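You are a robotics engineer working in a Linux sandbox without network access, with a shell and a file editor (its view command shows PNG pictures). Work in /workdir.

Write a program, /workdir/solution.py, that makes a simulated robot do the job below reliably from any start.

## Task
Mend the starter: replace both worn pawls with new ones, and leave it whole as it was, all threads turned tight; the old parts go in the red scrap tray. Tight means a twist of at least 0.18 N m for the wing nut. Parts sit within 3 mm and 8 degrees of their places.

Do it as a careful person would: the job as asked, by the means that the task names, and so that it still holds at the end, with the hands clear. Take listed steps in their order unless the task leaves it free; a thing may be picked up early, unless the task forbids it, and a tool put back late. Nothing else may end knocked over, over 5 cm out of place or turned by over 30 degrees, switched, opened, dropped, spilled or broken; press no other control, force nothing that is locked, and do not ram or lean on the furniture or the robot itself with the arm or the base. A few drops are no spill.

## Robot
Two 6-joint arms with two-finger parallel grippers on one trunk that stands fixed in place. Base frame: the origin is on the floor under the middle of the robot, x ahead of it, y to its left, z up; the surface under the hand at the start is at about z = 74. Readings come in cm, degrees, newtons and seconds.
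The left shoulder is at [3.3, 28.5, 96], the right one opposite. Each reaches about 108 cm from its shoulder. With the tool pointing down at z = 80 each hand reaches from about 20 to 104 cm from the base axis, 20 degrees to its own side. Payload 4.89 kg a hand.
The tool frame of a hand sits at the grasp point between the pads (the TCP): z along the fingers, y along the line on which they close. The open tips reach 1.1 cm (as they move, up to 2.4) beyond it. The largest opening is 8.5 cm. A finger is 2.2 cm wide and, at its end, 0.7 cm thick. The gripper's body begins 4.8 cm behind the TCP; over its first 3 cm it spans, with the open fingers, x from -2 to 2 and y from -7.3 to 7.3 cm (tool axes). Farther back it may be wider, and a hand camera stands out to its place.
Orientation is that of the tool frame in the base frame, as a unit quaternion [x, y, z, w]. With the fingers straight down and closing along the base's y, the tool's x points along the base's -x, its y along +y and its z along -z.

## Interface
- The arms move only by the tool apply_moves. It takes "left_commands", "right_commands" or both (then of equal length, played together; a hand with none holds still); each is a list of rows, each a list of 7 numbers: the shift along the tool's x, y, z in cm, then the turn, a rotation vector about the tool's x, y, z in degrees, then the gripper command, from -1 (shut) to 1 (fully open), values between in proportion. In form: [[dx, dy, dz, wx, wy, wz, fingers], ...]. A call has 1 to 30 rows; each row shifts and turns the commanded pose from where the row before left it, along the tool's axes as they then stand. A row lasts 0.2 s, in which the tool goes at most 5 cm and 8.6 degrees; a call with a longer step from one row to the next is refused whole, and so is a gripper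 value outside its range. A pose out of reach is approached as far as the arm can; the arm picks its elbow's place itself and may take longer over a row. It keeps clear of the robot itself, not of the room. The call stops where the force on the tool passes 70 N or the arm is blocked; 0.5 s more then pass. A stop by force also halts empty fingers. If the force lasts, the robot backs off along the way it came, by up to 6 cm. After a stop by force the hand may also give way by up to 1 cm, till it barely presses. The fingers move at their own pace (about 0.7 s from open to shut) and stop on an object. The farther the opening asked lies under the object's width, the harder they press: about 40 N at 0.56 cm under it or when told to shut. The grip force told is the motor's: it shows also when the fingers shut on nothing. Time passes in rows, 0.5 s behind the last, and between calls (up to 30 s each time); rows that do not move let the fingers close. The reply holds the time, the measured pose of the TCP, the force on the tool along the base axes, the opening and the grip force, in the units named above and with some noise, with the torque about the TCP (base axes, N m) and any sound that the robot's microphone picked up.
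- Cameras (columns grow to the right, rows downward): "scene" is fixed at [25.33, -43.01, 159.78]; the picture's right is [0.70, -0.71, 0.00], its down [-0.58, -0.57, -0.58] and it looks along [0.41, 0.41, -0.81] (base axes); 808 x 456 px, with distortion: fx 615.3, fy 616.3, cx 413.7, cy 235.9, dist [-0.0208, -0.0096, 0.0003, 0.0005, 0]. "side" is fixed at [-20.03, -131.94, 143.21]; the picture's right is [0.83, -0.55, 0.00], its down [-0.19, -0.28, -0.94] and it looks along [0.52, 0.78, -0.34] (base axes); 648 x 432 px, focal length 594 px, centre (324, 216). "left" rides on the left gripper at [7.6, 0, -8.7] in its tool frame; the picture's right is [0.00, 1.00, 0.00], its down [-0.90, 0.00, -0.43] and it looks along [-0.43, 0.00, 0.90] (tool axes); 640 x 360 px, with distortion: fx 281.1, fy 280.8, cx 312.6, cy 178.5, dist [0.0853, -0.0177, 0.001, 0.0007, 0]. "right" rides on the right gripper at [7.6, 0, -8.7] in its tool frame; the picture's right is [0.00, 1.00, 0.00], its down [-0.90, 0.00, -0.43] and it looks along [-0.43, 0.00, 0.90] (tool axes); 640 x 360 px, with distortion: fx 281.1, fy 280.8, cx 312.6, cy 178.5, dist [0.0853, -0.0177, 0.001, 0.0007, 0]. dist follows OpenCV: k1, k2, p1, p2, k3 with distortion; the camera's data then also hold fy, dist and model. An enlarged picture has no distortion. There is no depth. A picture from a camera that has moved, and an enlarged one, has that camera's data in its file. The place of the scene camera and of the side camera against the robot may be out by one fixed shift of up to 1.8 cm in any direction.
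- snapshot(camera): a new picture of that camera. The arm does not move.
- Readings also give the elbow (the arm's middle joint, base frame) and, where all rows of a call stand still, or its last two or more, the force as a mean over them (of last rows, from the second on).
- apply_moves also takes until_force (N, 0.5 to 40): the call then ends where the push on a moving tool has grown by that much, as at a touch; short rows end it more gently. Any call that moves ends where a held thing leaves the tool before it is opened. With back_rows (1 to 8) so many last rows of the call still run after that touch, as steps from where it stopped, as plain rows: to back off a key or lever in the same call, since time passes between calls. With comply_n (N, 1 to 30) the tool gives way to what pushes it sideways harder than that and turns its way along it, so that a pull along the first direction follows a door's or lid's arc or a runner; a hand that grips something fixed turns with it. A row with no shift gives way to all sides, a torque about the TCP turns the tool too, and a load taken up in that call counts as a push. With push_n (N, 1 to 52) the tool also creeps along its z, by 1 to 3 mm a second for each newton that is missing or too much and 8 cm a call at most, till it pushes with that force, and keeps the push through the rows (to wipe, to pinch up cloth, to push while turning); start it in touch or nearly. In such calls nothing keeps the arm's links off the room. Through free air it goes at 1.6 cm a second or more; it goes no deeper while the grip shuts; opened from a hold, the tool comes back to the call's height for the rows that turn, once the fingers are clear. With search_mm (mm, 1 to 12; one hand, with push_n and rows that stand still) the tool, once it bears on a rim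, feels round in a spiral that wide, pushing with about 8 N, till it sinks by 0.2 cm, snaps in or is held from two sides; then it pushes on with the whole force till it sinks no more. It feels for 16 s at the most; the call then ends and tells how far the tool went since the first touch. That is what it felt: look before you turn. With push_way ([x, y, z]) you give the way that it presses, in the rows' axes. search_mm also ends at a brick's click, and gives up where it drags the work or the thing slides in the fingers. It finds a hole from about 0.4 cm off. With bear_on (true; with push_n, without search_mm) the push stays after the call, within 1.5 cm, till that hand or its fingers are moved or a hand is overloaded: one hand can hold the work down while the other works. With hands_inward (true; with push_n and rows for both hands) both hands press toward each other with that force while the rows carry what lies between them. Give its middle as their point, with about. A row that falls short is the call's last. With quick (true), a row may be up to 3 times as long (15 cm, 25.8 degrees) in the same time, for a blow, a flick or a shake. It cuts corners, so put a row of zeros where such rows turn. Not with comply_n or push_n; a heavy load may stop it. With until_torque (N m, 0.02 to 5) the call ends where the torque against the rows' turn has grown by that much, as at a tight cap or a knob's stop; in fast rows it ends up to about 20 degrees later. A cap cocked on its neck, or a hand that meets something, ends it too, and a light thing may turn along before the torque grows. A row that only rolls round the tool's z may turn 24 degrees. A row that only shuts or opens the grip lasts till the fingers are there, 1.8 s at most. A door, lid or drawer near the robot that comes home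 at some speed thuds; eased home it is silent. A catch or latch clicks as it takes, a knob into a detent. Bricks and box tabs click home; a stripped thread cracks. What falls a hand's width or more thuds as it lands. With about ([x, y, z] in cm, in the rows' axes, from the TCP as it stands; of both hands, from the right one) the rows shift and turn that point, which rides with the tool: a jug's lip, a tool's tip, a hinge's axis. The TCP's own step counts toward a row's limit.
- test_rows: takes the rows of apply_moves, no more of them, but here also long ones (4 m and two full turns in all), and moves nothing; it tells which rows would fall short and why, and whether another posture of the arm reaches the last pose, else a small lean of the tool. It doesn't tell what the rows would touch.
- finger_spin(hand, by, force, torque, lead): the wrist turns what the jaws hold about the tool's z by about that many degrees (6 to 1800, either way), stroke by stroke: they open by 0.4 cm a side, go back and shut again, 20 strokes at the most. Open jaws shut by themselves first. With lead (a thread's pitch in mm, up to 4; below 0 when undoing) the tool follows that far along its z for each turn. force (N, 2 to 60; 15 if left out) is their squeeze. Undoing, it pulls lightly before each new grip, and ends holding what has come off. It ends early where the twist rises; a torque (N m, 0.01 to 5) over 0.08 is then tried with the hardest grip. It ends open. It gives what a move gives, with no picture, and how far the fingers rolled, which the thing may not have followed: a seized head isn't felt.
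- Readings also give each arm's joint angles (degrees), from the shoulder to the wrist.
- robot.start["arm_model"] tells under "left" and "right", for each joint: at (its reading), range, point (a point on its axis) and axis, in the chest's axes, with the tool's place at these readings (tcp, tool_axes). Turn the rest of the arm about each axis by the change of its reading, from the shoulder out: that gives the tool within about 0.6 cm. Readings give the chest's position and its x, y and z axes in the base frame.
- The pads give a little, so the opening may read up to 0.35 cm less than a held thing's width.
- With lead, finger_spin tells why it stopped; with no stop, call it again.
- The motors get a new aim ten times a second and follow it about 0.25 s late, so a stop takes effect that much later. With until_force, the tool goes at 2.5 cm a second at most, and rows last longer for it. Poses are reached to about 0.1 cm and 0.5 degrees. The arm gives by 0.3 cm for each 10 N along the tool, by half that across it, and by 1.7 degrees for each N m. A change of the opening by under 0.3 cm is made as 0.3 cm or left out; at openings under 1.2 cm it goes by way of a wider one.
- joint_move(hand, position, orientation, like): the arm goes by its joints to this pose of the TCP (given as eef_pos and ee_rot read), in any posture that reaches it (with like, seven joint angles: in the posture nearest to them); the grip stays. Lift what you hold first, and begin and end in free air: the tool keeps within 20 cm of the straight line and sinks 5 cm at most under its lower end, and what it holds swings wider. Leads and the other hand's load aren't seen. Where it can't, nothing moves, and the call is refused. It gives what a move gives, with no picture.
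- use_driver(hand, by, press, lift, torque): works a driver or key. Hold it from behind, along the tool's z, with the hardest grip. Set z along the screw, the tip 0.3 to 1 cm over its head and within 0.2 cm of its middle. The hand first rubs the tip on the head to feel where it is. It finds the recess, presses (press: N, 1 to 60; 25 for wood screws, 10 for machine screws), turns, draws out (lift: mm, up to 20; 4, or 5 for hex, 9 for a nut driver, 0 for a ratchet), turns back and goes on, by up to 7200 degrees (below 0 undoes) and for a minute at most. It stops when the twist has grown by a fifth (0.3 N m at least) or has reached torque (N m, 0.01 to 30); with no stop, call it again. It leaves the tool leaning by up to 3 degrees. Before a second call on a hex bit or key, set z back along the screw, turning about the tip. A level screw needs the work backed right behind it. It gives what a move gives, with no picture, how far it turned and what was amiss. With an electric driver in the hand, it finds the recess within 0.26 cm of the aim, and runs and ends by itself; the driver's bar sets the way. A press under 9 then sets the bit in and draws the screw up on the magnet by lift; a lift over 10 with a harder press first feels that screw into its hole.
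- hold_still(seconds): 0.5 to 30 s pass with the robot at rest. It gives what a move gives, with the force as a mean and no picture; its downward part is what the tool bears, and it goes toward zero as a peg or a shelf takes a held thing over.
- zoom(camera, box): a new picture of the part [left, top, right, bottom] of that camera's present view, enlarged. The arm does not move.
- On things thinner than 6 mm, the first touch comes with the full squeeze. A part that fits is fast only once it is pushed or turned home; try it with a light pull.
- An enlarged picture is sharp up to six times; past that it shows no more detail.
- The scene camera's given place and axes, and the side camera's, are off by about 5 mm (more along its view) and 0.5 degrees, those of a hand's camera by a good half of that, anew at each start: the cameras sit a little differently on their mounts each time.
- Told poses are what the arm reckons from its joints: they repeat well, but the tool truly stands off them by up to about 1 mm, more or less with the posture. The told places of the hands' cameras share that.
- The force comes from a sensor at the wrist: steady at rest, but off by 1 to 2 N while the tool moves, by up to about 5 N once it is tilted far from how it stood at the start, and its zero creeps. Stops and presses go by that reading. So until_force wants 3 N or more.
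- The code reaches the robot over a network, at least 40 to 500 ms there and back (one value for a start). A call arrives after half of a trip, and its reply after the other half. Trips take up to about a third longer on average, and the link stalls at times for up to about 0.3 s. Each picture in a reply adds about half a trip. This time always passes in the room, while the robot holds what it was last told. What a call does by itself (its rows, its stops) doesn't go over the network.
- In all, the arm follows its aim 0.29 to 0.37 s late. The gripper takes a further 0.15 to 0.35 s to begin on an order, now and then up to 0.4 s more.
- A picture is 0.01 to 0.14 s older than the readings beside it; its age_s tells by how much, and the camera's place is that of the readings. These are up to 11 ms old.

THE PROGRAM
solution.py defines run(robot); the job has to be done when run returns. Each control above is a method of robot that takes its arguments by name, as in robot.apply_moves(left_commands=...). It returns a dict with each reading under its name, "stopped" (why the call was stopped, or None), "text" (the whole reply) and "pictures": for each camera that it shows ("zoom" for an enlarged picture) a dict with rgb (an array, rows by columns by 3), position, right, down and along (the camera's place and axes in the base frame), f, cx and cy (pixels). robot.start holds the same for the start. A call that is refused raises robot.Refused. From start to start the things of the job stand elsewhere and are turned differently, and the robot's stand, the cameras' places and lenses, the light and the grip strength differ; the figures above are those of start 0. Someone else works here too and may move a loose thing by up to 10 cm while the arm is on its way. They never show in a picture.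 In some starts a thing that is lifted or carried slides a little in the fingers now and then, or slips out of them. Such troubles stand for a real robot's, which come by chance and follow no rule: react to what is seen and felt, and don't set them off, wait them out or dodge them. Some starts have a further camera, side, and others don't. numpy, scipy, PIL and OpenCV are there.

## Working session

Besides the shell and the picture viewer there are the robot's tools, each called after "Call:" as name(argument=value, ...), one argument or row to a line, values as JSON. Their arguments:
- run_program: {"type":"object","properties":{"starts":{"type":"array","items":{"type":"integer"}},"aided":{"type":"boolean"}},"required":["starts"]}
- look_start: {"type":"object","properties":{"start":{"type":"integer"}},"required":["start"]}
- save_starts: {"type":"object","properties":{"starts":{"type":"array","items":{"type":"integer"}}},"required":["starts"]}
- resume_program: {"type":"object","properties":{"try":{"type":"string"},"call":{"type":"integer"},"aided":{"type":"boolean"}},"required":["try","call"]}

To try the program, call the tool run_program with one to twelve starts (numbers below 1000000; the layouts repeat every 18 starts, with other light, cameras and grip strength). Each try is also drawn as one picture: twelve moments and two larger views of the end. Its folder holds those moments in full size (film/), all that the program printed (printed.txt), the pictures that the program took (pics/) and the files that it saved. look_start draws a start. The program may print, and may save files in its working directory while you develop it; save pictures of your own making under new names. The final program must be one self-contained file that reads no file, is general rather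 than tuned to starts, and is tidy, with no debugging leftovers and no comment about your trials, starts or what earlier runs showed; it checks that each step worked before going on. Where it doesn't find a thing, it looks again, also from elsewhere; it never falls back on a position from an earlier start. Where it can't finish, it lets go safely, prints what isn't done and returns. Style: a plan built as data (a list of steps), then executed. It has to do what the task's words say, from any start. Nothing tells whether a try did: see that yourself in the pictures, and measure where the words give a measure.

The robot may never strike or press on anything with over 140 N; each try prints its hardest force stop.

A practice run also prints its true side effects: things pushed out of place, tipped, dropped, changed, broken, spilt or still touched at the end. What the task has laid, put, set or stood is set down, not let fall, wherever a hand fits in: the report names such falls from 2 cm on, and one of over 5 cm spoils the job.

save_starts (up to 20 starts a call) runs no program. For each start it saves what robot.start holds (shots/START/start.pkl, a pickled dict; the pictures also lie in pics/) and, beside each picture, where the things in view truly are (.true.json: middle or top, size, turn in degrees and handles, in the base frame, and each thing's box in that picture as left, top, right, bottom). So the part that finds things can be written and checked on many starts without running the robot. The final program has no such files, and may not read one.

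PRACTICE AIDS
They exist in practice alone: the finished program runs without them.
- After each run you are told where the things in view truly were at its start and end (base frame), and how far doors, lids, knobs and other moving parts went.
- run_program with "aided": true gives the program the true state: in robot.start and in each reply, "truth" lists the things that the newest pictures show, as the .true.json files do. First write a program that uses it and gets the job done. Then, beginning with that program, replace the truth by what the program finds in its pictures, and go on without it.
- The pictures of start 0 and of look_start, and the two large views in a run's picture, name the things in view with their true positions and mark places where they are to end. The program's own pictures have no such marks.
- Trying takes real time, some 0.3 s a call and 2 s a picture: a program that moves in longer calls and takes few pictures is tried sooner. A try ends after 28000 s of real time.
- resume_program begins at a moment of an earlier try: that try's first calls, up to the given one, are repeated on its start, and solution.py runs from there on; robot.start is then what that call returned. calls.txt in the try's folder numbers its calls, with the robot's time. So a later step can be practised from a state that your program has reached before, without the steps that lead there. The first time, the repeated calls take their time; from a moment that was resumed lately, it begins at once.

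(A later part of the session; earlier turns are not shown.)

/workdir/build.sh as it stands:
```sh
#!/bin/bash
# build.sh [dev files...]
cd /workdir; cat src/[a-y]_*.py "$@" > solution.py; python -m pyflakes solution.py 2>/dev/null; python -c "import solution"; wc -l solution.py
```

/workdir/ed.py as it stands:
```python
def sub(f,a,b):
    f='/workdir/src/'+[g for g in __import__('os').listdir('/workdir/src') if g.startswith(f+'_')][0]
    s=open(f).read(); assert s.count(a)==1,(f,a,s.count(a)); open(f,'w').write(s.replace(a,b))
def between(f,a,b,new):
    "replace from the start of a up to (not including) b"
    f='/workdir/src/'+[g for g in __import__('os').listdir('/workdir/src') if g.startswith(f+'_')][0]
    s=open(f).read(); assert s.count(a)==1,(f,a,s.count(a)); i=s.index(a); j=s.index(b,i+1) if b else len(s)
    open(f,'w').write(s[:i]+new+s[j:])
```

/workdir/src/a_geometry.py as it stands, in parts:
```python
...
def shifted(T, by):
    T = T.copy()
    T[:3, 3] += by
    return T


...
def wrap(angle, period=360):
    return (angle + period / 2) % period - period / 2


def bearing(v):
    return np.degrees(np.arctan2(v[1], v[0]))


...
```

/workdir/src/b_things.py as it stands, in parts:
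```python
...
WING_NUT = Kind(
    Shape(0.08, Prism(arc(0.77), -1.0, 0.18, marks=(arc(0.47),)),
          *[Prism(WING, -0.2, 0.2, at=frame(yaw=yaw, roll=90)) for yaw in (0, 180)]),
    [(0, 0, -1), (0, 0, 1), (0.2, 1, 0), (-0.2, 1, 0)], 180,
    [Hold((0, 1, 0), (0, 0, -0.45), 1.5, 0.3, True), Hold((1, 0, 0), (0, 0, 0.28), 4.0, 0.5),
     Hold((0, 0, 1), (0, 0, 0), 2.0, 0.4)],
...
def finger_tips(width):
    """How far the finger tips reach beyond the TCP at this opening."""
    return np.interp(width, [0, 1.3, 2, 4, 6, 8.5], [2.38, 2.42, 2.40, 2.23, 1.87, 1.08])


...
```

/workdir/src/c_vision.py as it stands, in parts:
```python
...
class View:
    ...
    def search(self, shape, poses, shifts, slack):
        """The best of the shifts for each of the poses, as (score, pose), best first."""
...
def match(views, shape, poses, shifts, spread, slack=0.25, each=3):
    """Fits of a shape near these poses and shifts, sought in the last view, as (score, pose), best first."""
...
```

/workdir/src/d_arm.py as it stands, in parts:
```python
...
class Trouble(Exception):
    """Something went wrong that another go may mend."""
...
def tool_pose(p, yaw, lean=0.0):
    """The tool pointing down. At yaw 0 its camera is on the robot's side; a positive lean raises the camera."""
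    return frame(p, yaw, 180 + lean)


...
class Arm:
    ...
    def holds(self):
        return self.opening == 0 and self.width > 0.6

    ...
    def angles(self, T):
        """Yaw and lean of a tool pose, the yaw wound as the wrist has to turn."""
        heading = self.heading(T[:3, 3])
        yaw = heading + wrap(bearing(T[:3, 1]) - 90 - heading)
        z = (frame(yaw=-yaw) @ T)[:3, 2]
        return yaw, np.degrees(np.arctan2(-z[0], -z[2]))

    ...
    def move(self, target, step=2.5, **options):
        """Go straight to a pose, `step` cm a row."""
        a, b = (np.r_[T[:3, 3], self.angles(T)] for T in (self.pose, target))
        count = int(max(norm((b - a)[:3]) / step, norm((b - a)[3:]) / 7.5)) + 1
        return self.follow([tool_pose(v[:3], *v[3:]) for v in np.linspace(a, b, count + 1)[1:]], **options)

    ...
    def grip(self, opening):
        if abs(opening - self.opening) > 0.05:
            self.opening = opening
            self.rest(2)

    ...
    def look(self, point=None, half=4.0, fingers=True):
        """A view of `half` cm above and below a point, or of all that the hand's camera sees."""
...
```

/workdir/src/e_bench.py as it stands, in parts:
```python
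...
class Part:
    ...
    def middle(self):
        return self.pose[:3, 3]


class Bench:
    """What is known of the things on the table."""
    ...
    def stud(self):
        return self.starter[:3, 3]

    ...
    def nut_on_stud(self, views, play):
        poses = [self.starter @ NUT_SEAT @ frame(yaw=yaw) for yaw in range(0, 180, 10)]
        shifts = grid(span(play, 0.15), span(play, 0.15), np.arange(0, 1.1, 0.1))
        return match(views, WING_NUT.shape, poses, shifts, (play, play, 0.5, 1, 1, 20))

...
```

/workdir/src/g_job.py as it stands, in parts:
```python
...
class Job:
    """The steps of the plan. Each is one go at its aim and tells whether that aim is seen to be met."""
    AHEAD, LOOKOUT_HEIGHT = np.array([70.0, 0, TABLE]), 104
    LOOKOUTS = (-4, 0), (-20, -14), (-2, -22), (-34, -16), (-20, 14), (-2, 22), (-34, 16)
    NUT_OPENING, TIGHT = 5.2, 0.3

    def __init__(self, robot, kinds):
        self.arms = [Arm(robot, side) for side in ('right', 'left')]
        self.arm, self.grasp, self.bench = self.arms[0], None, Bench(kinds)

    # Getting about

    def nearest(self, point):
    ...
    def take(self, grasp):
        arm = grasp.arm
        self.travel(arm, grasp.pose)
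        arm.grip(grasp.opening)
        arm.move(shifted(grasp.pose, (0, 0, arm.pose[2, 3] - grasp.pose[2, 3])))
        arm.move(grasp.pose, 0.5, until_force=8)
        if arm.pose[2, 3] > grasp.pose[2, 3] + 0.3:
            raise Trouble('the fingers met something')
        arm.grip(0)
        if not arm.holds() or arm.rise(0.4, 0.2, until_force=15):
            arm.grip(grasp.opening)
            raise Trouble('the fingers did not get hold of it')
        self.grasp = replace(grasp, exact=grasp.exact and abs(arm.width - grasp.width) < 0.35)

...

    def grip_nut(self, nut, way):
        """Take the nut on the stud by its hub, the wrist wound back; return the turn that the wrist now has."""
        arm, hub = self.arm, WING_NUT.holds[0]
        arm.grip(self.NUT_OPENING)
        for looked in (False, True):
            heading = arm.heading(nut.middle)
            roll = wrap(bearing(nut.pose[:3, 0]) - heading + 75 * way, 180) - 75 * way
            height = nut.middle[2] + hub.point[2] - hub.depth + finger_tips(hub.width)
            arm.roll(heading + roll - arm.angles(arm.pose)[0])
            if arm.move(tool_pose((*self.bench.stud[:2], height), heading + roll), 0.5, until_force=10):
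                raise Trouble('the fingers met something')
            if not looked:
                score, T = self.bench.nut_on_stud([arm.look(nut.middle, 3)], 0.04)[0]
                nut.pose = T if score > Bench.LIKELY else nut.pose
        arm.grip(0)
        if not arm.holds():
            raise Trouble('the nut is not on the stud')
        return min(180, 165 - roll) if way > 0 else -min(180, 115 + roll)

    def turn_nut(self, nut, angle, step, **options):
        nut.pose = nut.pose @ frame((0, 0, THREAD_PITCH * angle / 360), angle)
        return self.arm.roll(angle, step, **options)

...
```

```bash
cd /workdir; awk -F'[][]' '{split($2,a," "); n=a[1]+0; if ((n>=45&&n<=62)||(n>=140&&n<=157)||(n>=349&&n<=356)||(n>=466)) print}' runs/012_start0/log.txt | cut -c1-230; grep '  nut' runs/012_start0/log.txt | awk '{print $0}' | sed 's/.*nut \([0-9.]*\).*err/\1/' | tr '\n' ' '
```

```text
[ 45    81]     . r 2  [65.49, -5.01, 89.71] q7 -40.4 w 5.23 F [-0.1, 0.3, -0.3] Mz 0.01 
[ 46    83]     . r 7  [65.5, -5.02, 89.7] q7 110.6 w 5.23 F [0.1, 0.3, 0.0] Mz 0.0 
[ 47    86]     . r 10 {'until_force': 10} [65.49, -4.97, 84.89] q7 110.5 w 5.23 F [0.3, -0.1, 0.4] Mz 0.01 
[ 48    86]   nut 0.87 [65.53 -4.97 83.22] yaw 90 tilt 0 | true [65.5, -5.0, 83.2] yaw -90.0 tilt 0 err [0.03 0.03 0.02]
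[ 49    87]     . r 1  [65.49, -4.97, 84.9] q7 110.5 w 5.23 F [0.2, 0.1, 0.3] Mz 0.01 
[ 50    88]     . r 1 {'until_force': 10} [65.49, -4.97, 84.9] q7 110.5 w 5.23 F [0.1, 0.0, 0.3] Mz 0.01 
[ 51    90]     . r 2  [65.45, -5.01, 84.89] q7 110.5 w 1.48 F [-1.6, -0.5, 0.6] Mz 0.01 
[ 52    93]     . r 10  [65.44, -5.0, 84.94] q7 -69.4 w 1.48 F [-0.5, 0.1, 0.4] Mz -0.03 
[ 53    94]     . r 2  [65.44, -4.98, 84.86] q7 -69.4 w 5.19 F [-0.2, -0.1, 0.4] Mz 0.0 
[ 54    97]     . r 8  [65.45, -4.98, 84.87] q7 110.7 w 5.19 F [0.2, -0.1, 0.6] Mz 0.01 
[ 55    98]     . r 1 {'until_force': 10} [65.48, -4.96, 84.97] q7 110.5 w 5.19 F [0.1, 0.2, 0.1] Mz 0.0 
[ 56    98]   nut 0.86 [65.53 -4.97 83.24] yaw 90 tilt 0 | true [65.5, -5.0, 83.3] yaw 90.0 tilt 0 err [ 0.03  0.03 -0.06]
[ 57    99]     . r 1  [65.47, -4.96, 84.97] q7 110.5 w 5.19 F [0.3, 0.0, 0.3] Mz 0.01 
[ 58   100]     . r 1 {'until_force': 10} [65.39, -5.06, 84.9] q7 110.5 w 5.19 F [0.1, 0.4, 0.4] Mz 0.01 
[ 59   102]     . r 2  [65.43, -5.06, 84.91] q7 110.5 w 1.48 F [2.0, 0.2, 0.4] Mz 0.01 
[ 60   104]     . r 10  [65.44, -4.94, 84.96] q7 -69.4 w 1.48 F [2.8, 1.7, 0.1] Mz -0.03 
[ 61   106]     . r 2  [65.39, -5.0, 84.96] q7 -69.5 w 5.19 F [0.0, 0.1, 0.2] Mz 0.0 
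[ 62   108]     . r 8  [65.38, -5.0, 84.96] q7 110.6 w 5.19 F [-0.1, 0.2, 0.0] Mz 0.01 
[140   220]     . r 1  [65.48, -4.92, 85.51] q7 109.7 w 5.19 F [0.3, 0.1, 0.6] Mz 0.0 
[141   220]     . r 1 {'until_force': 10} [65.41, -4.99, 85.59] q7 109.7 w 5.19 F [0.2, 0.1, 0.4] Mz -0.01 
[142   222]     . r 2  [65.44, -4.98, 85.6] q7 109.7 w 1.48 F [1.0, 0.5, 0.4] Mz 0.0 
[143   225]     . r 10  [65.41, -4.96, 85.67] q7 -70.2 w 1.48 F [0.2, 0.1, 0.5] Mz -0.04 
[144   226]     . r 6 {'until_force': 4} [65.41, -4.96, 85.67] q7 -70.2 w 1.48 F [0.2, -0.2, 0.0] Mz -0.01 ["stopped in row 4 (right hand): the force on the tool changed by as much as was asked; the commanded pose now lies on the 
[145   228]     . r 2  [65.42, -4.96, 85.68] q7 -70.2 w 5.19 F [0.1, -0.1, 0.1] Mz 0.0 
[146   231]     . r 8  [65.43, -4.97, 85.68] q7 109.8 w 5.19 F [0.2, -0.2, 0.5] Mz 0.0 
[147   232]     . r 1 {'until_force': 10} [65.42, -4.97, 85.69] q7 109.6 w 5.19 F [0.2, 0.0, 0.4] Mz 0.01 
[148   232]   nut 0.89 [65.5  -4.97 83.94] yaw 91 tilt 0 | true [65.5, -5.0, 84.0] yaw -89.0 tilt 0 err [-0.    0.03 -0.06]
[149   233]     . r 1  [65.43, -4.97, 85.69] q7 109.6 w 5.19 F [0.2, -0.2, 0.4] Mz 0.0 
[150   234]     . r 1 {'until_force': 10} [65.48, -5.0, 85.59] q7 109.6 w 5.19 F [0.4, 0.7, 0.6] Mz 0.01 
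[151   235]     . r 2  [65.47, -5.01, 85.58] q7 109.8 w 1.48 F [-0.4, -0.2, 0.4] Mz 0.0 
[152   238]     . r 10  [65.48, -5.01, 85.59] q7 -70.0 w 1.48 F [0.0, 0.1, 0.6] Mz -0.01 
[153   240]     . r 6 {'until_force': 4} [65.43, -5.01, 86.22] q7 -70.0 w 1.48 F [0.4, 0.3, -0.4] Mz -0.01 
[154   241]     . r 1  [65.44, -4.99, 86.63] q7 -70.0 w 1.48 F [0.2, 0.2, -0.4] Mz -0.01 
[155   245]     . r 14  [49.42, -4.58, 78.01] q7 -30.3 w 1.48 F [0.4, 0.6, -0.1] Mz 0.0 
[156   248]     . r 14 {'until_force': 4} [49.45, -4.61, 76.63] q7 -30.3 w 1.48 F [-0.2, 0.2, 1.0] Mz 0.01 ["stopped in row 12 (right hand): the force on the tool changed by as much as was asked; the commanded pose now lies on the
[156   248] lowered 0.04
[157   249]     . r 2  [49.45, -4.61, 76.63] q7 -30.3 w 2.61 F [0.3, 0.3, 0.5] Mz 0.0 
[349   596] held [-0.01 -0.    1.68] yaw -180 tilt 180 lean 0 | true [65.5, -4.9, 84.9] yaw 140.0 tilt 1 err [ 0.03 -0.03  0.03]
[350   598]     . r 1  [65.45, -4.9, 86.72] q7 -120.1 w 1.48 F [-0.2, 0.3, 0.4] Mz -0.02 
[351   600]     . r 12 {'until_force': 5} [65.47, -4.99, 85.76] q7 -120.1 w 1.48 F [1.4, -0.7, 0.0] Mz -0.01 ["stopped in row 9 (right hand): the force on the tool changed by as much as was asked; the commanded pose now lies on th
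[351   600] lowered 0.08
[352   606]     . r 29 {'push_n': 4, 'until_torque': 0.22} [65.45, -4.93, 85.63] q7 109.9 w 1.48 F [-3.2, -2.5, 3.2] Mz 0.02 
[353   608]     . r 5 {'until_force': 4} [65.45, -4.94, 85.63] q7 109.9 w 1.48 F [-0.9, 0.1, -0.4] Mz -0.02 ["stopped in row 5 (right hand): the force on the tool changed by as much as was asked; the commanded pose now lies on the
[354   610]     . r 2  [65.46, -4.94, 85.63] q7 109.9 w 5.19 F [0.3, 0.2, 0.6] Mz -0.01 
[355   611]     . r 4  [65.48, -4.91, 88.91] q7 109.8 w 5.19 F [0.4, 0.9, 0.4] Mz -0.01 
[356   614]     . r 10  [65.49, -4.9, 90.49] q7 40.1 w 5.19 F [-0.1, 0.3, 0.2] Mz -0.02 
[466   804]     . r 3  [65.45, -4.99, 84.84] q7 88.8 w 1.56 F [-0.2, 0.4, 1.4] Mz 0.23 
[467   805]     . r 3  [65.45, -4.99, 84.84] q7 88.9 w 1.56 F [0.8, 0.7, 0.9] Mz 0.14 
[468   806]     . r 3  [65.45, -4.96, 84.81] q7 90.7 w 1.6 F [0.1, 0.3, 1.3] Mz 0.21 
[469   808]     . r 3  [65.45, -4.96, 84.81] q7 90.9 w 1.6 F [-0.8, 0.2, 1.6] Mz 0.13 
[470   809]     . r 3  [65.45, -4.96, 84.81] q7 92.7 w 1.6 F [1.0, 0.5, 1.0] Mz 0.21 
[471   810]     . r 3  [65.45, -4.96, 84.81] q7 92.8 w 1.6 F [-0.9, -0.2, 1.9] Mz 0.16 
[472   812]     . r 3  [65.45, -4.96, 84.81] q7 94.7 w 1.6 F [1.5, 0.7, 0.8] Mz 0.19 
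[473   813]     . r 3  [65.45, -4.96, 84.81] q7 94.8 w 1.6 F [0.3, 0.5, 1.2] Mz 0.08 
[474   814]     . r 3  [65.45, -4.96, 84.81] q7 96.7 w 1.6 F [0.3, 0.3, 1.3] Mz 0.13 
[475   816]     . r 3  [65.45, -4.96, 84.81] q7 96.8 w 1.6 F [-0.8, 0.0, 2.4] Mz 0.11 
[476   817]     . r 3  [65.45, -4.96, 84.81] q7 98.9 w 1.6 F [0.2, 0.3, 0.7] Mz 0.14 
[477   818]     . r 3  [65.45, -4.96, 84.81] q7 99.0 w 1.6 F [1.5, 0.6, 0.8] Mz 0.06 
[478   820]     . r 3  [65.45, -4.97, 84.81] q7 100.9 w 1.6 F [0.8, 0.2, 0.8] Mz 0.25 
[479   821]     . r 3  [65.45, -4.97, 84.81] q7 101.1 w 1.6 F [1.8, 0.6, 0.8] Mz 0.15 
[480   822]     . r 3  [65.45, -4.97, 84.8] q7 102.3 w 1.6 F [0.0, 0.1, 0.8] Mz 0.45 
[481   824]     . r 3  [65.45, -4.97, 84.8] q7 102.8 w 1.6 F [0.5, 0.0, 0.7] Mz 0.26 
[482   825]     . r 3  [65.45, -4.97, 84.8] q7 104.2 w 1.6 F [-0.1, -0.3, 1.4] Mz 0.48 
[483   826]     . r 3  [65.45, -4.97, 84.8] q7 104.6 w 1.6 F [-0.2, -0.5, 0.8] Mz 0.24 
[484   828]     . r 3  [65.45, -4.97, 84.8] q7 106.4 w 1.6 F [-0.5, 0.3, 1.4] Mz 0.49 
[485   829]     . r 3  [65.45, -4.97, 84.8] q7 106.7 w 1.6 F [0.4, 0.0, 0.8] Mz 0.26 
[486   830]     . r 3  [65.45, -4.97, 84.8] q7 108.3 w 1.6 F [0.8, -0.4, 0.5] Mz 0.52 
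[487   831]     . r 3  [65.45, -4.97, 84.8] q7 108.7 w 1.6 F [1.8, 0.4, 1.0] Mz 0.26 
[488   833]     . r 3  [65.45, -4.97, 84.8] q7 110.1 w 1.6 F [-0.3, 0.6, 1.7] Mz 0.6 
[489   834]     . r 3  [65.45, -4.97, 84.8] q7 110.4 w 1.6 F [0.3, 0.9, 1.1] Mz 0.45 
[490   836]     . r 2  [65.45, -4.98, 84.81] q7 111.3 w 5.19 F [0.5, 0.5, 0.7] Mz -0.01 
[491   838]     . r 4  [65.46, -4.99, 88.18] q7 111.3 w 5.19 F [0.6, 0.5, 0.6] Mz -0.01 
[492   840]     . r 10  [65.43, -5.0, 89.67] q7 40.0 w 5.19 F [0.3, 0.4, 0.3] Mz -0.01 
[494   843]     . r 11  [65.45, -5.0, 89.66] q7 -40.4 w 5.19 F [0.4, 0.3, 0.9] Mz -0.02 
[495   843]   nut 0.9 [65.5  -4.97 83.23] yaw 119 tilt 0 | true [65.5, -5.0, 83.2] yaw 119.0 tilt 0 err [-0.    0.03  0.03]
[495   843] identify wing nut 2 at [65.5 -5.  83.2] 0.9 [65.5  -4.97 83.23] yaw 119 tilt 0 | true [65.5, -5.0, 83.2] yaw 119.0 tilt 0 err [-0.    0.03  0.03]
[495   843] ===== draw the hands back
[496   848]     . r 18  [44.86, -42.01, 103.04] q7 -20.0 w 5.19 F [0.0, 0.7, 0.4] Mz -0.02 
[497   849]     . l 1  [45.08, 41.96, 103.07] q7 -20.3 w 4.52 F [0.2, 0.1, -1.8] Mz -0.02 
0.91 [0.02 0.03 0.04] 0.91 [-0.06  0.01  0.01] 0.91 [-0.01  0.02  0.05] 0.87 [0.03 0.03 0.02] 0.86 [ 0.03  0.03 -0.06] 0.87 [0.03 0.03 0.03] 0.88 [ 0.03  0.03 -0.04] 0.89 [ 0.02  0.03 -0.04] 0.93 [0.02 0.03 0.02] 0.88 [ 0.03  0.03 -0.02] 0.87 [0.   0.03 0.07] 0.91 [0.01 0.03 0.02] 0.91 [ 0.02  0.03 -0.06] 0.9 [0.02 0.03 0.01] 0.9 [0.03 0.03 0.04] 0.89 [-0.    0.03 -0.06] 0.91 [-0.    0.05  0.04] 0.94 [0.04 0.03 0.01] 0.9 [0.03 0.02 0.05] 0.91 [ 0.04  0.02 -0.03] 0.9 [0.03 0.02 0.01] 0.91 [0.03 0.02 0.05] 0.91 [ 0.03  0.03 -0.01] 0.87 [0.03 0.02 0.  ] 0.88 [ 0.02  0.03 -0.02] 0.88 [0.04 0.03 0.  ] 0.82 [0.02 0.03 0.02] 0.81 [ 0.02  0.03 -0.06] 0.9 [-0.    0.03  0.03] 
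```

```bash
cd /workdir; python - <<'E'
from ed import *
between('g',"    def grip_nut(self","    def turn_nut",'''    def meet_nut(self, nut, way):
        """Bring the open fingers round the nut's hub with the wrist wound back; return the wrist's roll."""
        arm, hub, heading = self.arm, WING_NUT.holds[0], self.arm.heading(nut.middle)
        roll = wrap(bearing(nut.pose[:3, 0]) - heading + 75 * way, 180) - 75 * way
        height = nut.middle[2] + hub.point[2] - hub.depth + finger_tips(hub.width)
        target = tool_pose((*self.bench.stud[:2], height), heading + roll)
        turn = heading + roll - arm.angles(arm.pose)[0]
        if abs(turn) > 2:
            arm.roll(turn)
        if norm((target - arm.measured)[:3, 3]) > 0.14 and arm.move(target, 0.5, until_force=10):
            raise Trouble('the fingers met something')
        return roll

    def grip_nut(self, nut, way):
        """Take a new grip on the nut where it is seen to be; return the turn that the wrist has room for."""
        self.arm.grip(self.NUT_OPENING)
        self.meet_nut(nut, way)
        score, T = self.bench.nut_on_stud([self.arm.look(nut.middle, 3)], 0.04)[0]
        if score > Bench.LIKELY:
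            nut.pose = T
        roll = self.meet_nut(nut, way)
        self.arm.grip(0)
        if not self.arm.holds():
            raise Trouble('the nut is not on the stud')
        return min(180, 165 - roll) if way > 0 else -min(180, 115 + roll)

''')
sub('g',"NUT_OPENING, TIGHT = 5.2, 0.3","NUT_OPENING, TIGHT = 5.2, 0.23")
sub('g',"""        arm.move(shifted(grasp.pose, (0, 0, arm.pose[2, 3] - grasp.pose[2, 3])))
""","")
E
./build.sh src/z_dev.py
cat > lg.py <<'E'
"lg.py run [from to] : event log without routine lines; with a range all lines"
import sys,re
L=open(f'/workdir/runs/{sys.argv[1]}/log.txt').read().split('\n')
for l in L:
    m=re.match(r'\[\s*(\d+)',l); n=int(m[1]) if m else None
    if len(sys.argv)>2:
        if n is None or int(sys.argv[2])<=n<=int(sys.argv[3]):
            if len(sys.argv)>4 and ('    . ' in l or '  nut ' in l): continue
            print(re.sub(r' +',' ',l.replace('the force on the tool changed by as much as was asked','TOUCH').replace('; the commanded pose now','#').split('#')[0])[:210])
    elif re.search('TROUBLE|STUCK|HUNT|REFUSED|NONE|Error|Spot [^0]|False',l): print(re.sub(r' +',' ',l)[:170])
E
```

```text
1531 solution.py
```

Call:
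run_program(
  starts=[1,2,3,4,5,6,7,8,9,10,11,14],
  aided=true,
)

```text
start 1: the program ran to its end; ended at 935 s after 419 calls; force stops 0; side effects: none; picture: runs/013_start1/film.png
truly, at the start (base frame, cm): new pawl middle [68.9, -10.2, 74.5], turned 27.0 degrees; new pawl middle [65.1, -23.5, 74.5], turned 157.0 degrees; cam plate middle [80.5, 0.0, 80.0], turned -90.0 degrees; brake spring middle [80.5, 0.0, 81.4], turned -90.0 degrees; wing nut middle [80.5, 0.0, 83.2], turned -90.0 degrees; worn pawl middle [81.5, -2.5, 78.8], turned -90.0 degrees; worn pawl middle [79.5, 2.5, 78.8], turned 90.0 degrees; red scrap tray top [78.8, 31.8, 74.4], turned -102.0 degrees; scrap tray middle [78.8, 31.8, 75.5], turned -102.0 degrees
truly, at the end (base frame, cm): new pawl middle [81.5, -2.5, 78.8], turned -90.0 degrees; new pawl middle [79.5, 2.5, 78.8], turned 90.0 degrees; cam plate middle [80.5, 0.0, 80.0], turned -36.0 degrees; brake spring middle [80.5, 0.0, 81.4], turned -43.0 degrees; wing nut middle [80.5, 0.0, 83.2], turned 100.0 degrees; worn pawl middle [78.8, 31.8, 74.9], turned 2.0 degrees; worn pawl middle [82.0, 32.8, 74.9], turned -177.0 degrees; red scrap tray top [78.8, 31.8, 74.4], turned -102.0 degrees
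Done: new pawls fitted, worn pawls in the tray, wing nut tight.
calls 419 time 934.7 cpu 37

start 2: the program ran to its end; ended at 822 s after 415 calls; force stops 0; side effects: none; picture: runs/013_start2/film.png
truly, at the start (base frame, cm): new pawl middle [51.1, -19.3, 74.5], turned -18.0 degrees; new pawl middle [76.1, -26.3, 74.5], turned 112.0 degrees; cam plate middle [75.5, -5.0, 80.0], turned -90.0 degrees; brake spring middle [75.5, -5.0, 81.4], turned -90.0 degrees; wing nut middle [75.5, -5.0, 83.2], turned -90.0 degrees; worn pawl middle [76.5, -7.5, 78.8], turned -90.0 degrees; worn pawl middle [74.5, -2.5, 78.8], turned 90.0 degrees; red scrap tray top [81.7, 22.7, 74.4], turned -115.0 degrees; scrap tray middle [81.7, 22.7, 75.5], turned -115.0 degrees
truly, at the end (base frame, cm): new pawl middle [74.5, -2.5, 78.8], turned 90.0 degrees; new pawl middle [76.5, -7.5, 78.8], turned -90.0 degrees; cam plate middle [75.5, -5.0, 80.0], turned -30.0 degrees; brake spring middle [75.5, -5.0, 81.4], turned -22.0 degrees; wing nut middle [75.5, -5.0, 83.2], turned 127.0 degrees; worn pawl middle [81.7, 22.7, 74.9], turned -4.0 degrees; worn pawl middle [83.0, 25.5, 74.9], turned -138.0 degrees; red scrap tray top [81.7, 22.7, 74.4], turned -115.0 degrees
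Done: new pawls fitted, worn pawls in the tray, wing nut tight.
calls 415 time 822.3 cpu 40

start 3: the program ran to its end; ended at 828 s after 438 calls; force stops 0; side effects: none; picture: runs/013_start3/film.png
truly, at the start (base frame, cm): new pawl middle [69.5, -7.2, 74.5], turned -44.0 degrees; new pawl middle [85.1, -6.8, 74.5], turned 54.0 degrees; cam plate middle [75.5, 10.0, 80.0], turned -90.0 degrees; brake spring middle [75.5, 10.0, 81.4], turned -90.0 degrees; wing nut middle [75.5, 10.0, 83.2], turned -90.0 degrees; worn pawl middle [76.5, 7.5, 78.8], turned -90.0 degrees; worn pawl middle [74.5, 12.5, 78.8], turned 90.0 degrees; red scrap tray top [69.4, 38.2, 74.4], turned -69.0 degrees; scrap tray middle [69.4, 38.2, 75.5], turned -69.0 degrees
truly, at the end (base frame, cm): new pawl middle [76.5, 7.5, 78.8], turned -90.0 degrees; new pawl middle [74.5, 12.5, 78.8], turned 90.0 degrees; cam plate middle [75.5, 10.0, 80.0], turned -30.0 degrees; brake spring middle [75.5, 10.0, 81.4], turned -28.0 degrees; wing nut middle [75.5, 10.0, 83.2], turned 105.0 degrees; worn pawl middle [69.4, 38.1, 74.9], turned 9.0 degrees; worn pawl middle [67.8, 42.4, 74.9], turned -77.0 degrees; red scrap tray top [69.4, 38.2, 74.4], turned -69.0 degrees; scrap tray middle [69.4, 38.2, 75.5], turned -69.0 degrees
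Done: new pawls fitted, worn pawls in the tray, wing nut tight.
calls 438 time 827.5 cpu 39

start 4: the program ran to its end; ended at 898 s after 435 calls; force stops 0; side effects: none; picture: runs/013_start4/film.png
truly, at the start (base frame, cm): new pawl middle [68.1, -16.7, 74.5], turned 172.0 degrees; new pawl middle [78.1, -19.9, 74.5], turned -7.0 degrees; cam plate middle [75.5, 0.0, 80.0], turned -90.0 degrees; brake spring middle [75.5, 0.0, 81.4], turned -90.0 degrees; wing nut middle [75.5, 0.0, 83.2], turned -90.0 degrees; worn pawl middle [76.5, -2.5, 78.8], turned -90.0 degrees; worn pawl middle [74.5, 2.5, 78.8], turned 90.0 degrees; red scrap tray top [74.6, 24.5, 74.4], turned -60.0 degrees; scrap tray middle [74.6, 24.5, 75.5], turned -60.0 degrees
truly, at the end (base frame, cm): new pawl middle [76.6, -2.5, 78.8], turned -90.0 degrees; new pawl middle [74.4, 2.5, 78.8], turned 89.0 degrees; cam plate middle [75.5, 0.0, 80.0], turned -47.0 degrees; brake spring middle [75.6, -0.1, 81.4], turned -31.0 degrees; wing nut middle [75.5, 0.0, 83.2], turned 141.0 degrees; worn pawl middle [74.5, 24.5, 74.9], turned -16.0 degrees; worn pawl middle [76.2, 21.9, 74.9], turned 129.0 degrees; red scrap tray top [74.6, 24.5, 74.4], turned -60.0 degrees; scrap tray middle [74.6, 24.5, 75.5], turned -60.0 degrees
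Done: new pawls fitted, worn pawls in the tray, wing nut tight.
calls 435 time 898.0 cpu 42

start 5: the program ran to its end; ended at 797 s after 409 calls; force stops 0; side effects: none; picture: runs/013_start5/film.png
truly, at the start (base frame, cm): new pawl middle [70.1, -3.0, 74.5], turned 146.0 degrees; new pawl middle [71.9, -8.8, 74.5], turned -32.0 degrees; cam plate middle [80.5, 10.0, 80.0], turned -90.0 degrees; brake spring middle [80.5, 10.0, 81.4], turned -90.0 degrees; wing nut middle [80.5, 10.0, 83.2], turned -90.0 degrees; worn pawl middle [81.5, 7.5, 78.8], turned -90.0 degrees; worn pawl middle [79.5, 12.5, 78.8], turned 90.0 degrees; red scrap tray top [70.6, 37.9, 74.4], turned -116.0 degrees; scrap tray middle [70.6, 37.9, 75.5], turned -116.0 degrees
truly, at the end (base frame, cm): new pawl middle [81.6, 7.5, 78.8], turned -91.0 degrees; new pawl middle [79.5, 12.5, 78.8], turned 89.0 degrees; cam plate middle [80.5, 10.0, 80.0], turned -29.0 degrees; brake spring middle [80.5, 9.9, 81.4], turned -30.0 degrees; wing nut middle [80.5, 10.0, 83.2], turned 110.0 degrees; worn pawl middle [72.1, 35.4, 74.9], turned -39.0 degrees; worn pawl middle [70.5, 37.8, 74.9], turned -172.0 degrees; red scrap tray top [70.6, 37.9, 74.4], turned -116.0 degrees; scrap tray middle [70.6, 37.9, 75.5], turned -116.0 degrees
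Done: new pawls fitted, worn pawls in the tray, wing nut tight.
calls 409 time 796.9 cpu 36

start 6: the program ran to its end; ended at 847 s after 416 calls; force stops 0; side effects: none; picture: runs/013_start6/film.png
truly, at the start (base frame, cm): new pawl middle [58.8, -25.6, 74.5], turned 48.0 degrees; new pawl middle [52.6, -26.3, 74.5], turned 173.0 degrees; cam plate middle [70.5, -5.0, 80.0], turned -90.0 degrees; brake spring middle [70.5, -5.0, 81.4], turned -90.0 degrees; wing nut middle [70.5, -5.0, 83.2], turned -90.0 degrees; worn pawl middle [71.5, -7.5, 78.8], turned -90.0 degrees; worn pawl middle [69.5, -2.5, 78.8], turned 90.0 degrees; red scrap tray top [75.3, 20.6, 74.4], turned -107.0 degrees; scrap tray middle [75.3, 20.6, 75.5], turned -107.0 degrees
truly, at the end (base frame, cm): new pawl middle [71.5, -7.5, 78.8], turned -90.0 degrees; new pawl middle [69.5, -2.6, 78.8], turned 90.0 degrees; cam plate middle [70.5, -5.0, 80.0], turned -19.0 degrees; brake spring middle [70.5, -5.0, 81.4], turned -24.0 degrees; wing nut middle [70.5, -5.0, 83.2], turned 142.0 degrees; worn pawl middle [75.2, 20.5, 74.9], turned -7.0 degrees; worn pawl middle [74.0, 16.3, 74.9], turned -101.0 degrees; red scrap tray top [75.3, 20.6, 74.4], turned -107.0 degrees
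Done: new pawls fitted, worn pawls in the tray, wing nut tight.
calls 416 time 847.0 cpu 38

start 7: the program ran to its end; ended at 968 s after 511 calls; force stops 0; side effects: none; picture: runs/013_start7/film.png
truly, at the start (base frame, cm): new pawl middle [70.5, -22.2, 74.5], turned 171.0 degrees; new pawl middle [75.2, -45.2, 74.5], turned -164.0 degrees; cam plate middle [85.5, -10.0, 80.0], turned -90.0 degrees; brake spring middle [85.5, -10.0, 81.4], turned -90.0 degrees; wing nut middle [85.5, -10.0, 83.2], turned -90.0 degrees; worn pawl middle [86.5, -12.5, 78.8], turned -90.0 degrees; worn pawl middle [84.5, -7.5, 78.8], turned 90.0 degrees; red scrap tray top [99.2, 16.6, 74.4], turned -82.0 degrees
truly, at the end (base frame, cm): new pawl middle [84.5, -7.5, 78.8], turned 90.0 degrees; new pawl middle [86.5, -12.5, 78.8], turned -91.0 degrees; cam plate middle [85.6, -10.0, 80.0], turned -23.0 degrees; brake spring middle [85.4, -10.0, 81.4], turned -33.0 degrees; wing nut middle [85.5, -10.0, 83.2], turned 134.0 degrees; worn pawl middle [99.2, 16.5, 74.9], turned 173.0 degrees; worn pawl middle [101.9, 15.3, 74.9], turned -6.0 degrees; red scrap tray top [99.2, 16.6, 74.4], turned -82.0 degrees
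scrap the second worn pawl: it cannot be brought there as it is held
fit the first new pawl: it cannot be brought there as it is held
fit the first new pawl: it slipped out of the fingers
Done: new pawls fitted, worn pawls in the tray, wing nut tight.
calls 511 time 967.9 cpu 48

start 8: the program ran to its end; ended at 802 s after 447 calls; force stops 11, the hardest at 112 N; side effects: none; picture: runs/013_start8/film.png
truly, at the start (base frame, cm): new pawl middle [73.4, -27.4, 74.5], turned -16.0 degrees; new pawl middle [62.8, -7.6, 74.5], turned -144.0 degrees; cam plate middle [80.5, -10.0, 80.0], turned -90.0 degrees; brake spring middle [80.5, -10.0, 81.4], turned -90.0 degrees; wing nut middle [80.5, -10.0, 83.2], turned -90.0 degrees; worn pawl middle [81.5, -12.5, 78.8], turned -90.0 degrees; worn pawl middle [79.5, -7.5, 78.8], turned 90.0 degrees; red scrap tray top [80.9, 23.3, 74.4], turned -114.0 degrees; scrap tray middle [80.9, 23.3, 75.5], turned -114.0 degrees
truly, at the end (base frame, cm): new pawl middle [79.4, -7.5, 78.8], turned 90.0 degrees; new pawl middle [81.5, -12.4, 78.8], turned -90.0 degrees; cam plate middle [80.5, -10.0, 80.0], turned -28.0 degrees; brake spring middle [78.0, 7.6, 74.8], turned -122.0 degrees; wing nut middle [64.4, -15.0, 75.0], turned 43.0 degrees; worn pawl middle [79.6, 20.5, 74.9], turned 33.0 degrees; worn pawl middle [80.9, 23.3, 74.9], turned 176.0 degrees; red scrap tray top [80.9, 23.3, 74.4], turned -114.0 degrees
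put on the spring: stopped in row 7 (right hand): the force on the tool passed its limit at 95 N (the readings are from after the stop); the commanded pose is now the measured one
put on the spring: stopped in row 7 (right hand): the force on the tool passed its limit at 99 N (the readings are from after the stop); the commanded pose is now the measured one
put on the spring: stopped in row 7 (right hand): the force on the tool passed its limit at 83 N (the readings are from after the stop); the commanded pose is now the measured one
put on the spring: stopped in row 7 (right hand): the force on the tool passed its limit at 97 N (the readings are from after the stop); the commanded pose is now the measured one
put on the spring: stopped in row 7 (right hand): the force on the tool passed its limit at 99 N (the readings are from after the stop); the commanded pose is now the measured one
put on the spring: stopped in row 7 (right hand): the force on the tool passed its limit at 103 N (the readings are from after the stop); the commanded pose is now the measured one
put on the spring: stopped in row 7 (right hand): the force on the tool passed its limit at 99 N (the readings are from after the stop); the commanded pose is now the measured one
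put on the spring: stopped in row 7 (right hand): the force on the tool passed its limit at 83 N (the readings are from after the stop); the commanded pose is now the measured one
put on the spring: stopped in row 7 (right hand): the force on the tool passed its limit at 109 N (the readings are from after the stop); the commanded pose is now the measured one
put on the spring: stopped in row 7 (right hand): the force on the tool passed its limit at 108 N (the readings are from after the stop); the commanded pose is now the measured one
put on the spring: it slipped out of the fingers
put on the spring: stopped in row 5 (right hand): the force on the tool passed its limit at 112 N (the readings are from after the stop); the commanded pose is now the measured one
Not done: put on the spring; screw the wing nut on tight
calls 447 time 802.0 cpu 46

start 9: the program ran to its end; ended at 824 s after 415 calls; force stops 0; side effects: none; picture: runs/013_start9/film.png
truly, at the start (base frame, cm): new pawl middle [59.4, -20.0, 74.5], turned 121.0 degrees; new pawl middle [43.5, -17.2, 74.5], turned 85.0 degrees; cam plate middle [65.5, -5.0, 80.0], turned -90.0 degrees; brake spring middle [65.5, -5.0, 81.4], turned -90.0 degrees; wing nut middle [65.5, -5.0, 83.2], turned -90.0 degrees; worn pawl middle [66.5, -7.5, 78.8], turned -90.0 degrees; worn pawl middle [64.5, -2.5, 78.8], turned 90.0 degrees; red scrap tray top [79.3, 14.7, 74.4], turned -76.0 degrees; leaflet middle [91.5, -18.4, 87.3], turned -99.0 degrees; scrap tray middle [79.3, 14.7, 75.5], turned -76.0 degrees
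truly, at the end (base frame, cm): new pawl middle [66.5, -7.5, 78.8], turned -90.0 degrees; new pawl middle [64.5, -2.5, 78.8], turned 91.0 degrees; cam plate middle [65.5, -5.0, 80.0], turned -20.0 degrees; brake spring middle [65.5, -5.0, 81.4], turned -33.0 degrees; wing nut middle [65.5, -5.0, 83.2], turned 145.0 degrees; worn pawl middle [79.2, 14.8, 74.9], turned -31.0 degrees; worn pawl middle [80.1, 11.8, 74.9], turned 122.0 degrees; red scrap tray top [79.3, 14.7, 74.4], turned -76.0 degrees
Done: new pawls fitted, worn pawls in the tray, wing nut tight.
calls 415 time 824.3 cpu 39

start 10: the program ran to its end; ended at 865 s after 419 calls; force stops 0; side effects: none; picture: runs/013_start10/film.png
truly, at the start (base frame, cm): new pawl middle [79.9, -1.8, 74.5], turned 100.0 degrees; new pawl middle [65.7, -8.8, 74.5], turned -21.0 degrees; cam plate middle [75.5, 10.0, 80.0], turned -90.0 degrees; brake spring middle [75.5, 10.0, 81.4], turned -90.0 degrees; wing nut middle [75.5, 10.0, 83.2], turned -90.0 degrees; worn pawl middle [76.5, 7.5, 78.8], turned -90.0 degrees; worn pawl middle [74.5, 12.5, 78.8], turned 90.0 degrees; red scrap tray top [73.8, 31.5, 74.4], turned -118.0 degrees; scrap tray middle [73.8, 31.5, 75.5], turned -118.0 degrees
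truly, at the end (base frame, cm): new pawl middle [74.4, 12.5, 78.8], turned 90.0 degrees; new pawl middle [76.5, 7.5, 78.8], turned -90.0 degrees; cam plate middle [75.5, 10.0, 80.0], turned -30.0 degrees; brake spring middle [75.4, 9.9, 81.4], turned -23.0 degrees; wing nut middle [75.5, 10.0, 83.2], turned 102.0 degrees; worn pawl middle [73.8, 31.4, 74.9], turned 2.0 degrees; worn pawl middle [72.3, 28.8, 74.9], turned -135.0 degrees; red scrap tray top [73.8, 31.5, 74.4], turned -118.0 degrees; scrap tray middle [73.8, 31.5, 75.5], turned -118.0 degrees
Done: new pawls fitted, worn pawls in the tray, wing nut tight.
calls 419 time 864.4 cpu 38

start 11: the program ran to its end; ended at 811 s after 385 calls; force stops 0; side effects: none; picture: runs/013_start11/film.png
truly, at the start (base frame, cm): new pawl middle [89.0, -19.2, 74.5], turned 147.0 degrees; new pawl middle [74.7, -12.8, 74.5], turned -14.0 degrees; cam plate middle [85.5, -5.0, 80.0], turned -90.0 degrees; brake spring middle [85.5, -5.0, 81.4], turned -90.0 degrees; wing nut middle [85.5, -5.0, 83.2], turned -90.0 degrees; worn pawl middle [86.5, -7.5, 78.8], turned -90.0 degrees; worn pawl middle [84.5, -2.5, 78.8], turned 90.0 degrees; red scrap tray top [87.7, 15.6, 74.4], turned -108.0 degrees; scrap tray middle [87.7, 15.6, 75.5], turned -108.0 degrees
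truly, at the end (base frame, cm): new pawl middle [84.5, -2.5, 78.8], turned 90.0 degrees; new pawl middle [86.5, -7.5, 78.8], turned -90.0 degrees; cam plate middle [85.5, -5.0, 80.0], turned -44.0 degrees; brake spring middle [85.4, -5.0, 81.4], turned -37.0 degrees; wing nut middle [85.5, -5.0, 83.2], turned 140.0 degrees; worn pawl middle [87.9, 15.8, 74.9], turned -152.0 degrees; worn pawl middle [90.3, 18.3, 74.9], turned 30.0 degrees; red scrap tray top [87.7, 15.6, 74.4], turned -108.0 degrees
Done: new pawls fitted, worn pawls in the tray, wing nut tight.
calls 385 time 811.0 cpu 35

start 14: the program ran to its end; ended at 822 s after 462 calls; force stops 0; side effects: none; picture: runs/013_start14/film.png
truly, at the start (base frame, cm): new pawl middle [53.9, 4.8, 74.5], turned -113.0 degrees; new pawl middle [60.3, -4.6, 74.5], turned 95.0 degrees; cam plate middle [65.5, 10.0, 80.0], turned -90.0 degrees; brake spring middle [65.5, 10.0, 81.4], turned -90.0 degrees; wing nut middle [65.5, 10.0, 83.2], turned -90.0 degrees; worn pawl middle [66.5, 7.5, 78.8], turned -90.0 degrees; worn pawl middle [64.5, 12.5, 78.8], turned 90.0 degrees; red scrap tray top [62.2, 41.8, 74.4], turned -97.0 degrees; scrap tray middle [62.2, 41.8, 75.5], turned -97.0 degrees; leaflet middle [91.4, 9.2, 87.3], turned -75.0 degrees
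truly, at the end (base frame, cm): new pawl middle [66.5, 7.5, 78.8], turned -90.0 degrees; new pawl middle [64.5, 12.4, 78.8], turned 90.0 degrees; cam plate middle [65.5, 10.0, 80.0], turned -32.0 degrees; brake spring middle [65.5, 10.0, 81.4], turned -37.0 degrees; wing nut middle [65.5, 10.0, 83.2], turned -77.0 degrees; worn pawl middle [62.2, 41.7, 74.9], turned 13.0 degrees; worn pawl middle [62.8, 45.0, 74.9], turned -148.0 degrees; red scrap tray top [62.2, 41.8, 74.4], turned -97.0 degrees; scrap tray middle [62.2, 41.8, 75.5], turned -97.0 degrees
screw the wing nut on tight: it slipped out of the fingers
Done: new pawls fitted, worn pawls in the tray, wing nut tight.
calls 462 time 822.2 cpu 55
```

```bash
cd /workdir
python lg.py 013_start8 | head -5; grep -n 'put on the spring' runs/013_start8/log.txt; grep 'identify brake' runs/013_start8/log.txt | cut -c1-190 | head -8; n=$(grep -m1 'put on the spring' runs/013_start8/log.txt | sed 's/\[ *\([0-9]*\).*/\1/'); python lg.py 013_start8 $n $((n+26))
```

```text
[286 536] TROUBLE stopped in row 7 (right hand): the force on the tool passed its limit at 95 N (the readings are from after the stop); the commanded pose is now the meas
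[301 561] TROUBLE stopped in row 7 (right hand): the force on the tool passed its limit at 99 N (the readings are from after the stop); the commanded pose is now the meas
[316 586] TROUBLE stopped in row 7 (right hand): the force on the tool passed its limit at 83 N (the readings are from after the stop); the commanded pose is now the meas
[331 610] TROUBLE stopped in row 7 (right hand): the force on the tool passed its limit at 97 N (the readings are from after the stop); the commanded pose is now the meas
[346 635] TROUBLE stopped in row 7 (right hand): the force on the tool passed its limit at 99 N (the readings are from after the stop); the commanded pose is now the meas
283:[275   518] ===== put on the spring
[131   225] identify brake spring 2 at [ 80.5 -10.   81.4] 0.79 [ 80.49 -10.01  81.41] yaw -2 tilt 0 | true [80.5, -10.0, 81.4] yaw -90.0 tilt 0 err [-0.01 -0.01  0.01]
[144   249] identify brake spring 2 at [77.9  7.5 74.5] 1.0 [77.9   7.53 74.81] yaw 1 tilt 0 | true [77.9, 7.5, 74.8] yaw -45.0 tilt 0 err [-0.    0.03  0.01]
[279   524] identify brake spring 2 at [77.9  7.5 74.8] 0.99 [77.94  7.52 74.8 ] yaw 3 tilt 0 | true [77.9, 7.5, 74.8] yaw -45.0 tilt 0 err [ 0.04  0.02 -0.  ]
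[295   550] identify brake spring 2 at [78.   7.5 74.8] 0.99 [78.    7.57 74.8 ] yaw 1 tilt 0 | true [78.0, 7.6, 74.8] yaw -22.0 tilt 0 err [ 0.   -0.03 -0.  ]
[310   575] identify brake spring 2 at [78.   7.6 74.7] 0.94 [78.04  7.58 74.8 ] yaw 1 tilt 0 | true [78.1, 7.6, 74.8] yaw 2.0 tilt 0 err [-0.06 -0.02 -0.  ]
[325   599] identify brake spring 2 at [78.1  7.6 74.8] 0.98 [78.04  7.62 74.8 ] yaw 1 tilt 0 | true [78.1, 7.6, 74.8] yaw 28.0 tilt 0 err [-0.06  0.02  0.  ]
[340   624] identify brake spring 2 at [78.   7.6 74.8] 0.96 [78.03  7.58 74.8 ] yaw 2 tilt 0 | true [78.0, 7.5, 74.8] yaw 53.0 tilt 0 err [0.03 0.08 0.  ]
[355   649] identify brake spring 2 at [78.   7.4 74.8] 0.99 [78.01  7.39 74.81] yaw 1 tilt 0 | true [78.0, 7.4, 74.8] yaw 91.0 tilt 0 err [ 0.01 -0.01  0.01]
[275 518] identify cam plate 2 at [80.5 -9.9 79.9] 0.79 [80.49 -9.98 79.94] yaw -0 tilt 0 | true [80.5, -10.0, 80.0] yaw -28.0 tilt 0 err [-0.01 0.02 -0.06]
[275 518] ===== put on the spring
[276 521] . r 8 [77.9, 7.58, 81.24] q7 40.3 w 3.28 F [-0.1, 0.3, 0.2] Mz 0.01 
[278 524] . r 11 [77.92, 7.56, 81.29] q7 -40.0 w 3.28 F [0.3, 0.3, 0.8] Mz 0.0 
[279 524] identify brake spring 2 at [77.9 7.5 74.8] 0.99 [77.94 7.52 74.8 ] yaw 3 tilt 0 | true [77.9, 7.5, 74.8] yaw -45.0 tilt 0 err [ 0.04 0.02 -0. ]
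[279 524] CHOOSE right Seat w 1.5 2.6 tool [77.94 7.52 76.71] [32.6 -0. ] held [ 0. -0. 1.91] True
[280 526] . r 5 [77.91, 7.56, 80.27] q7 -6.8 w 3.28 F [-0.2, 0.5, 0.9] Mz 0.0 
[281 528] . r 2 [77.91, 7.57, 80.27] q7 -6.8 w 2.59 F [-0.3, 0.5, 1.1] Mz 0.0 
[282 530] . r 8 {'until_force': 8} [77.92, 7.49, 76.7] q7 -6.9 w 2.59 F [-0.2, -0.4, 0.9] Mz -0.01 
[283 532] . r 2 [77.92, 7.49, 76.7] q7 -6.9 w 1.52 F [-0.3, -0.5, 0.9] Mz 0.01 
[284 533] . r 3 {'until_force': 15} [77.91, 7.5, 77.08] q7 -6.9 w 1.52 F [0.4, -0.2, -0.1] Mz 0.0 
[285 534] . r 2 [77.88, 7.5, 78.11] q7 -6.9 w 1.52 F [0.3, -0.1, -0.1] Mz -0.01 
[286 536] . r 15 [78.64, 3.99, 78.52] q7 -10.6 w 1.52 F [0.0, 6.5, -1.5] Mz 0.01 ['stops so far: 1, the hardest at 95 N', 'stopped in row 7 (right hand): the force on the tool passed its limit at 95 N (the read
[286 536] TROUBLE stopped in row 7 (right hand): the force on the tool passed its limit at 95 N (the readings are from after the stop); the commanded pose is now the measured one
[287 538] . r 2 [78.64, 3.99, 78.52] q7 -10.5 w 1.52 F [-0.6, 1.3, -0.3] Mz 0.0 ['stops so far: 1, the hardest at 95 N']
[288 539] . r 3 [77.98, 7.56, 78.04] q7 -30.1 w 1.52 F [-0.2, 0.3, 0.4] Mz 0.0 ['stops so far: 1, the hardest at 95 N']
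[289 542] . r 14 {'until_force': 4} [77.99, 7.55, 76.68] q7 -30.0 w 1.52 F [-0.1, 0.2, 1.6] Mz 0.01 ['stops so far: 1, the hardest at 95 N', "stopped in row 13 (right hand): TOUCH
[289 542] lowered -0.03
[290 544] . r 2 [77.98, 7.55, 76.68] q7 -30.0 w 2.59 F [-0.6, 0.2, 1.3] Mz 0.01 ['stops so far: 1, the hardest at 95 N']
[291 546] . r 4 [77.98, 7.53, 80.35] q7 -30.0 w 2.59 F [-0.2, 0.2, -0.2] Mz 0.0 ['stops so far: 1, the hardest at 95 N']
[292 547] . r 2 [77.99, 7.55, 81.29] q7 -39.9 w 2.59 F [0.0, 0.5, 1.0] Mz 0.0 ['stops so far: 1, the hardest at 95 N']
[294 550] . r 11 [77.98, 7.58, 81.28] q7 40.0 w 2.59 F [0.9, 0.7, 0.1] Mz -0.01 ['stops so far: 1, the hardest at 95 N']
[295 550] identify brake spring 2 at [78. 7.5 74.8] 0.99 [78. 7.57 74.8 ] yaw 1 tilt 0 | true [78.0, 7.6, 74.8] yaw -22.0 tilt 0 err [ 0. -0.03 -0. ]
[295 550] CHOOSE right Seat w 1.5 2.6 tool [78. 7.57 76.71] [31.04 -0. ] held [0. 0. 1.91] True
[296 552] . r 7 [77.95, 7.58, 80.36] q7 -5.3 w 2.59 F [0.3, 0.7, 0.8] Mz 0.0 ['stops so far: 1, the hardest at 95 N']
[297 555] . r 8 {'until_force': 8} [77.95, 7.6, 76.62] q7 -5.2 w 2.59 F [0.0, 0.9, 0.6] Mz 0.0 ['stops so far: 1, the hardest at 95 N']
[298 556] . r 2 [77.95, 7.6, 76.63] q7 -5.2 w 1.47 F [-0.1, 1.3, 0.9] Mz 0.0 ['stops so far: 1, the hardest at 95 N']
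[299 558] . r 3 {'until_force': 15} [77.96, 7.6, 77.02] q7 -5.2 w 1.47 F [-0.4, 0.2, -0.2] Mz 0.0 ['stops so far: 1, the hardest at 95 N']
[300 559] . r 2 [77.97, 7.59, 78.09] q7 -5.2 w 1.47 F [-0.5, 0.3, 0.3] Mz 0.0 ['stops so far: 1, the hardest at 95 N']
[301 561] . r 15 [78.69, 3.98, 78.56] q7 -9.1 w 1.47 F [0.0, 6.3, -0.7] Mz -0.02 ['stops so far: 2, the hardest at 99 N', 'stopped in row 7 (right hand): the force on the tool passed its limit at 99 N (the read
[301 561] TROUBLE stopped in row 7 (right hand): the force on the tool passed its limit at 99 N (the readings are from after the stop); the commanded pose is now the measured one
```

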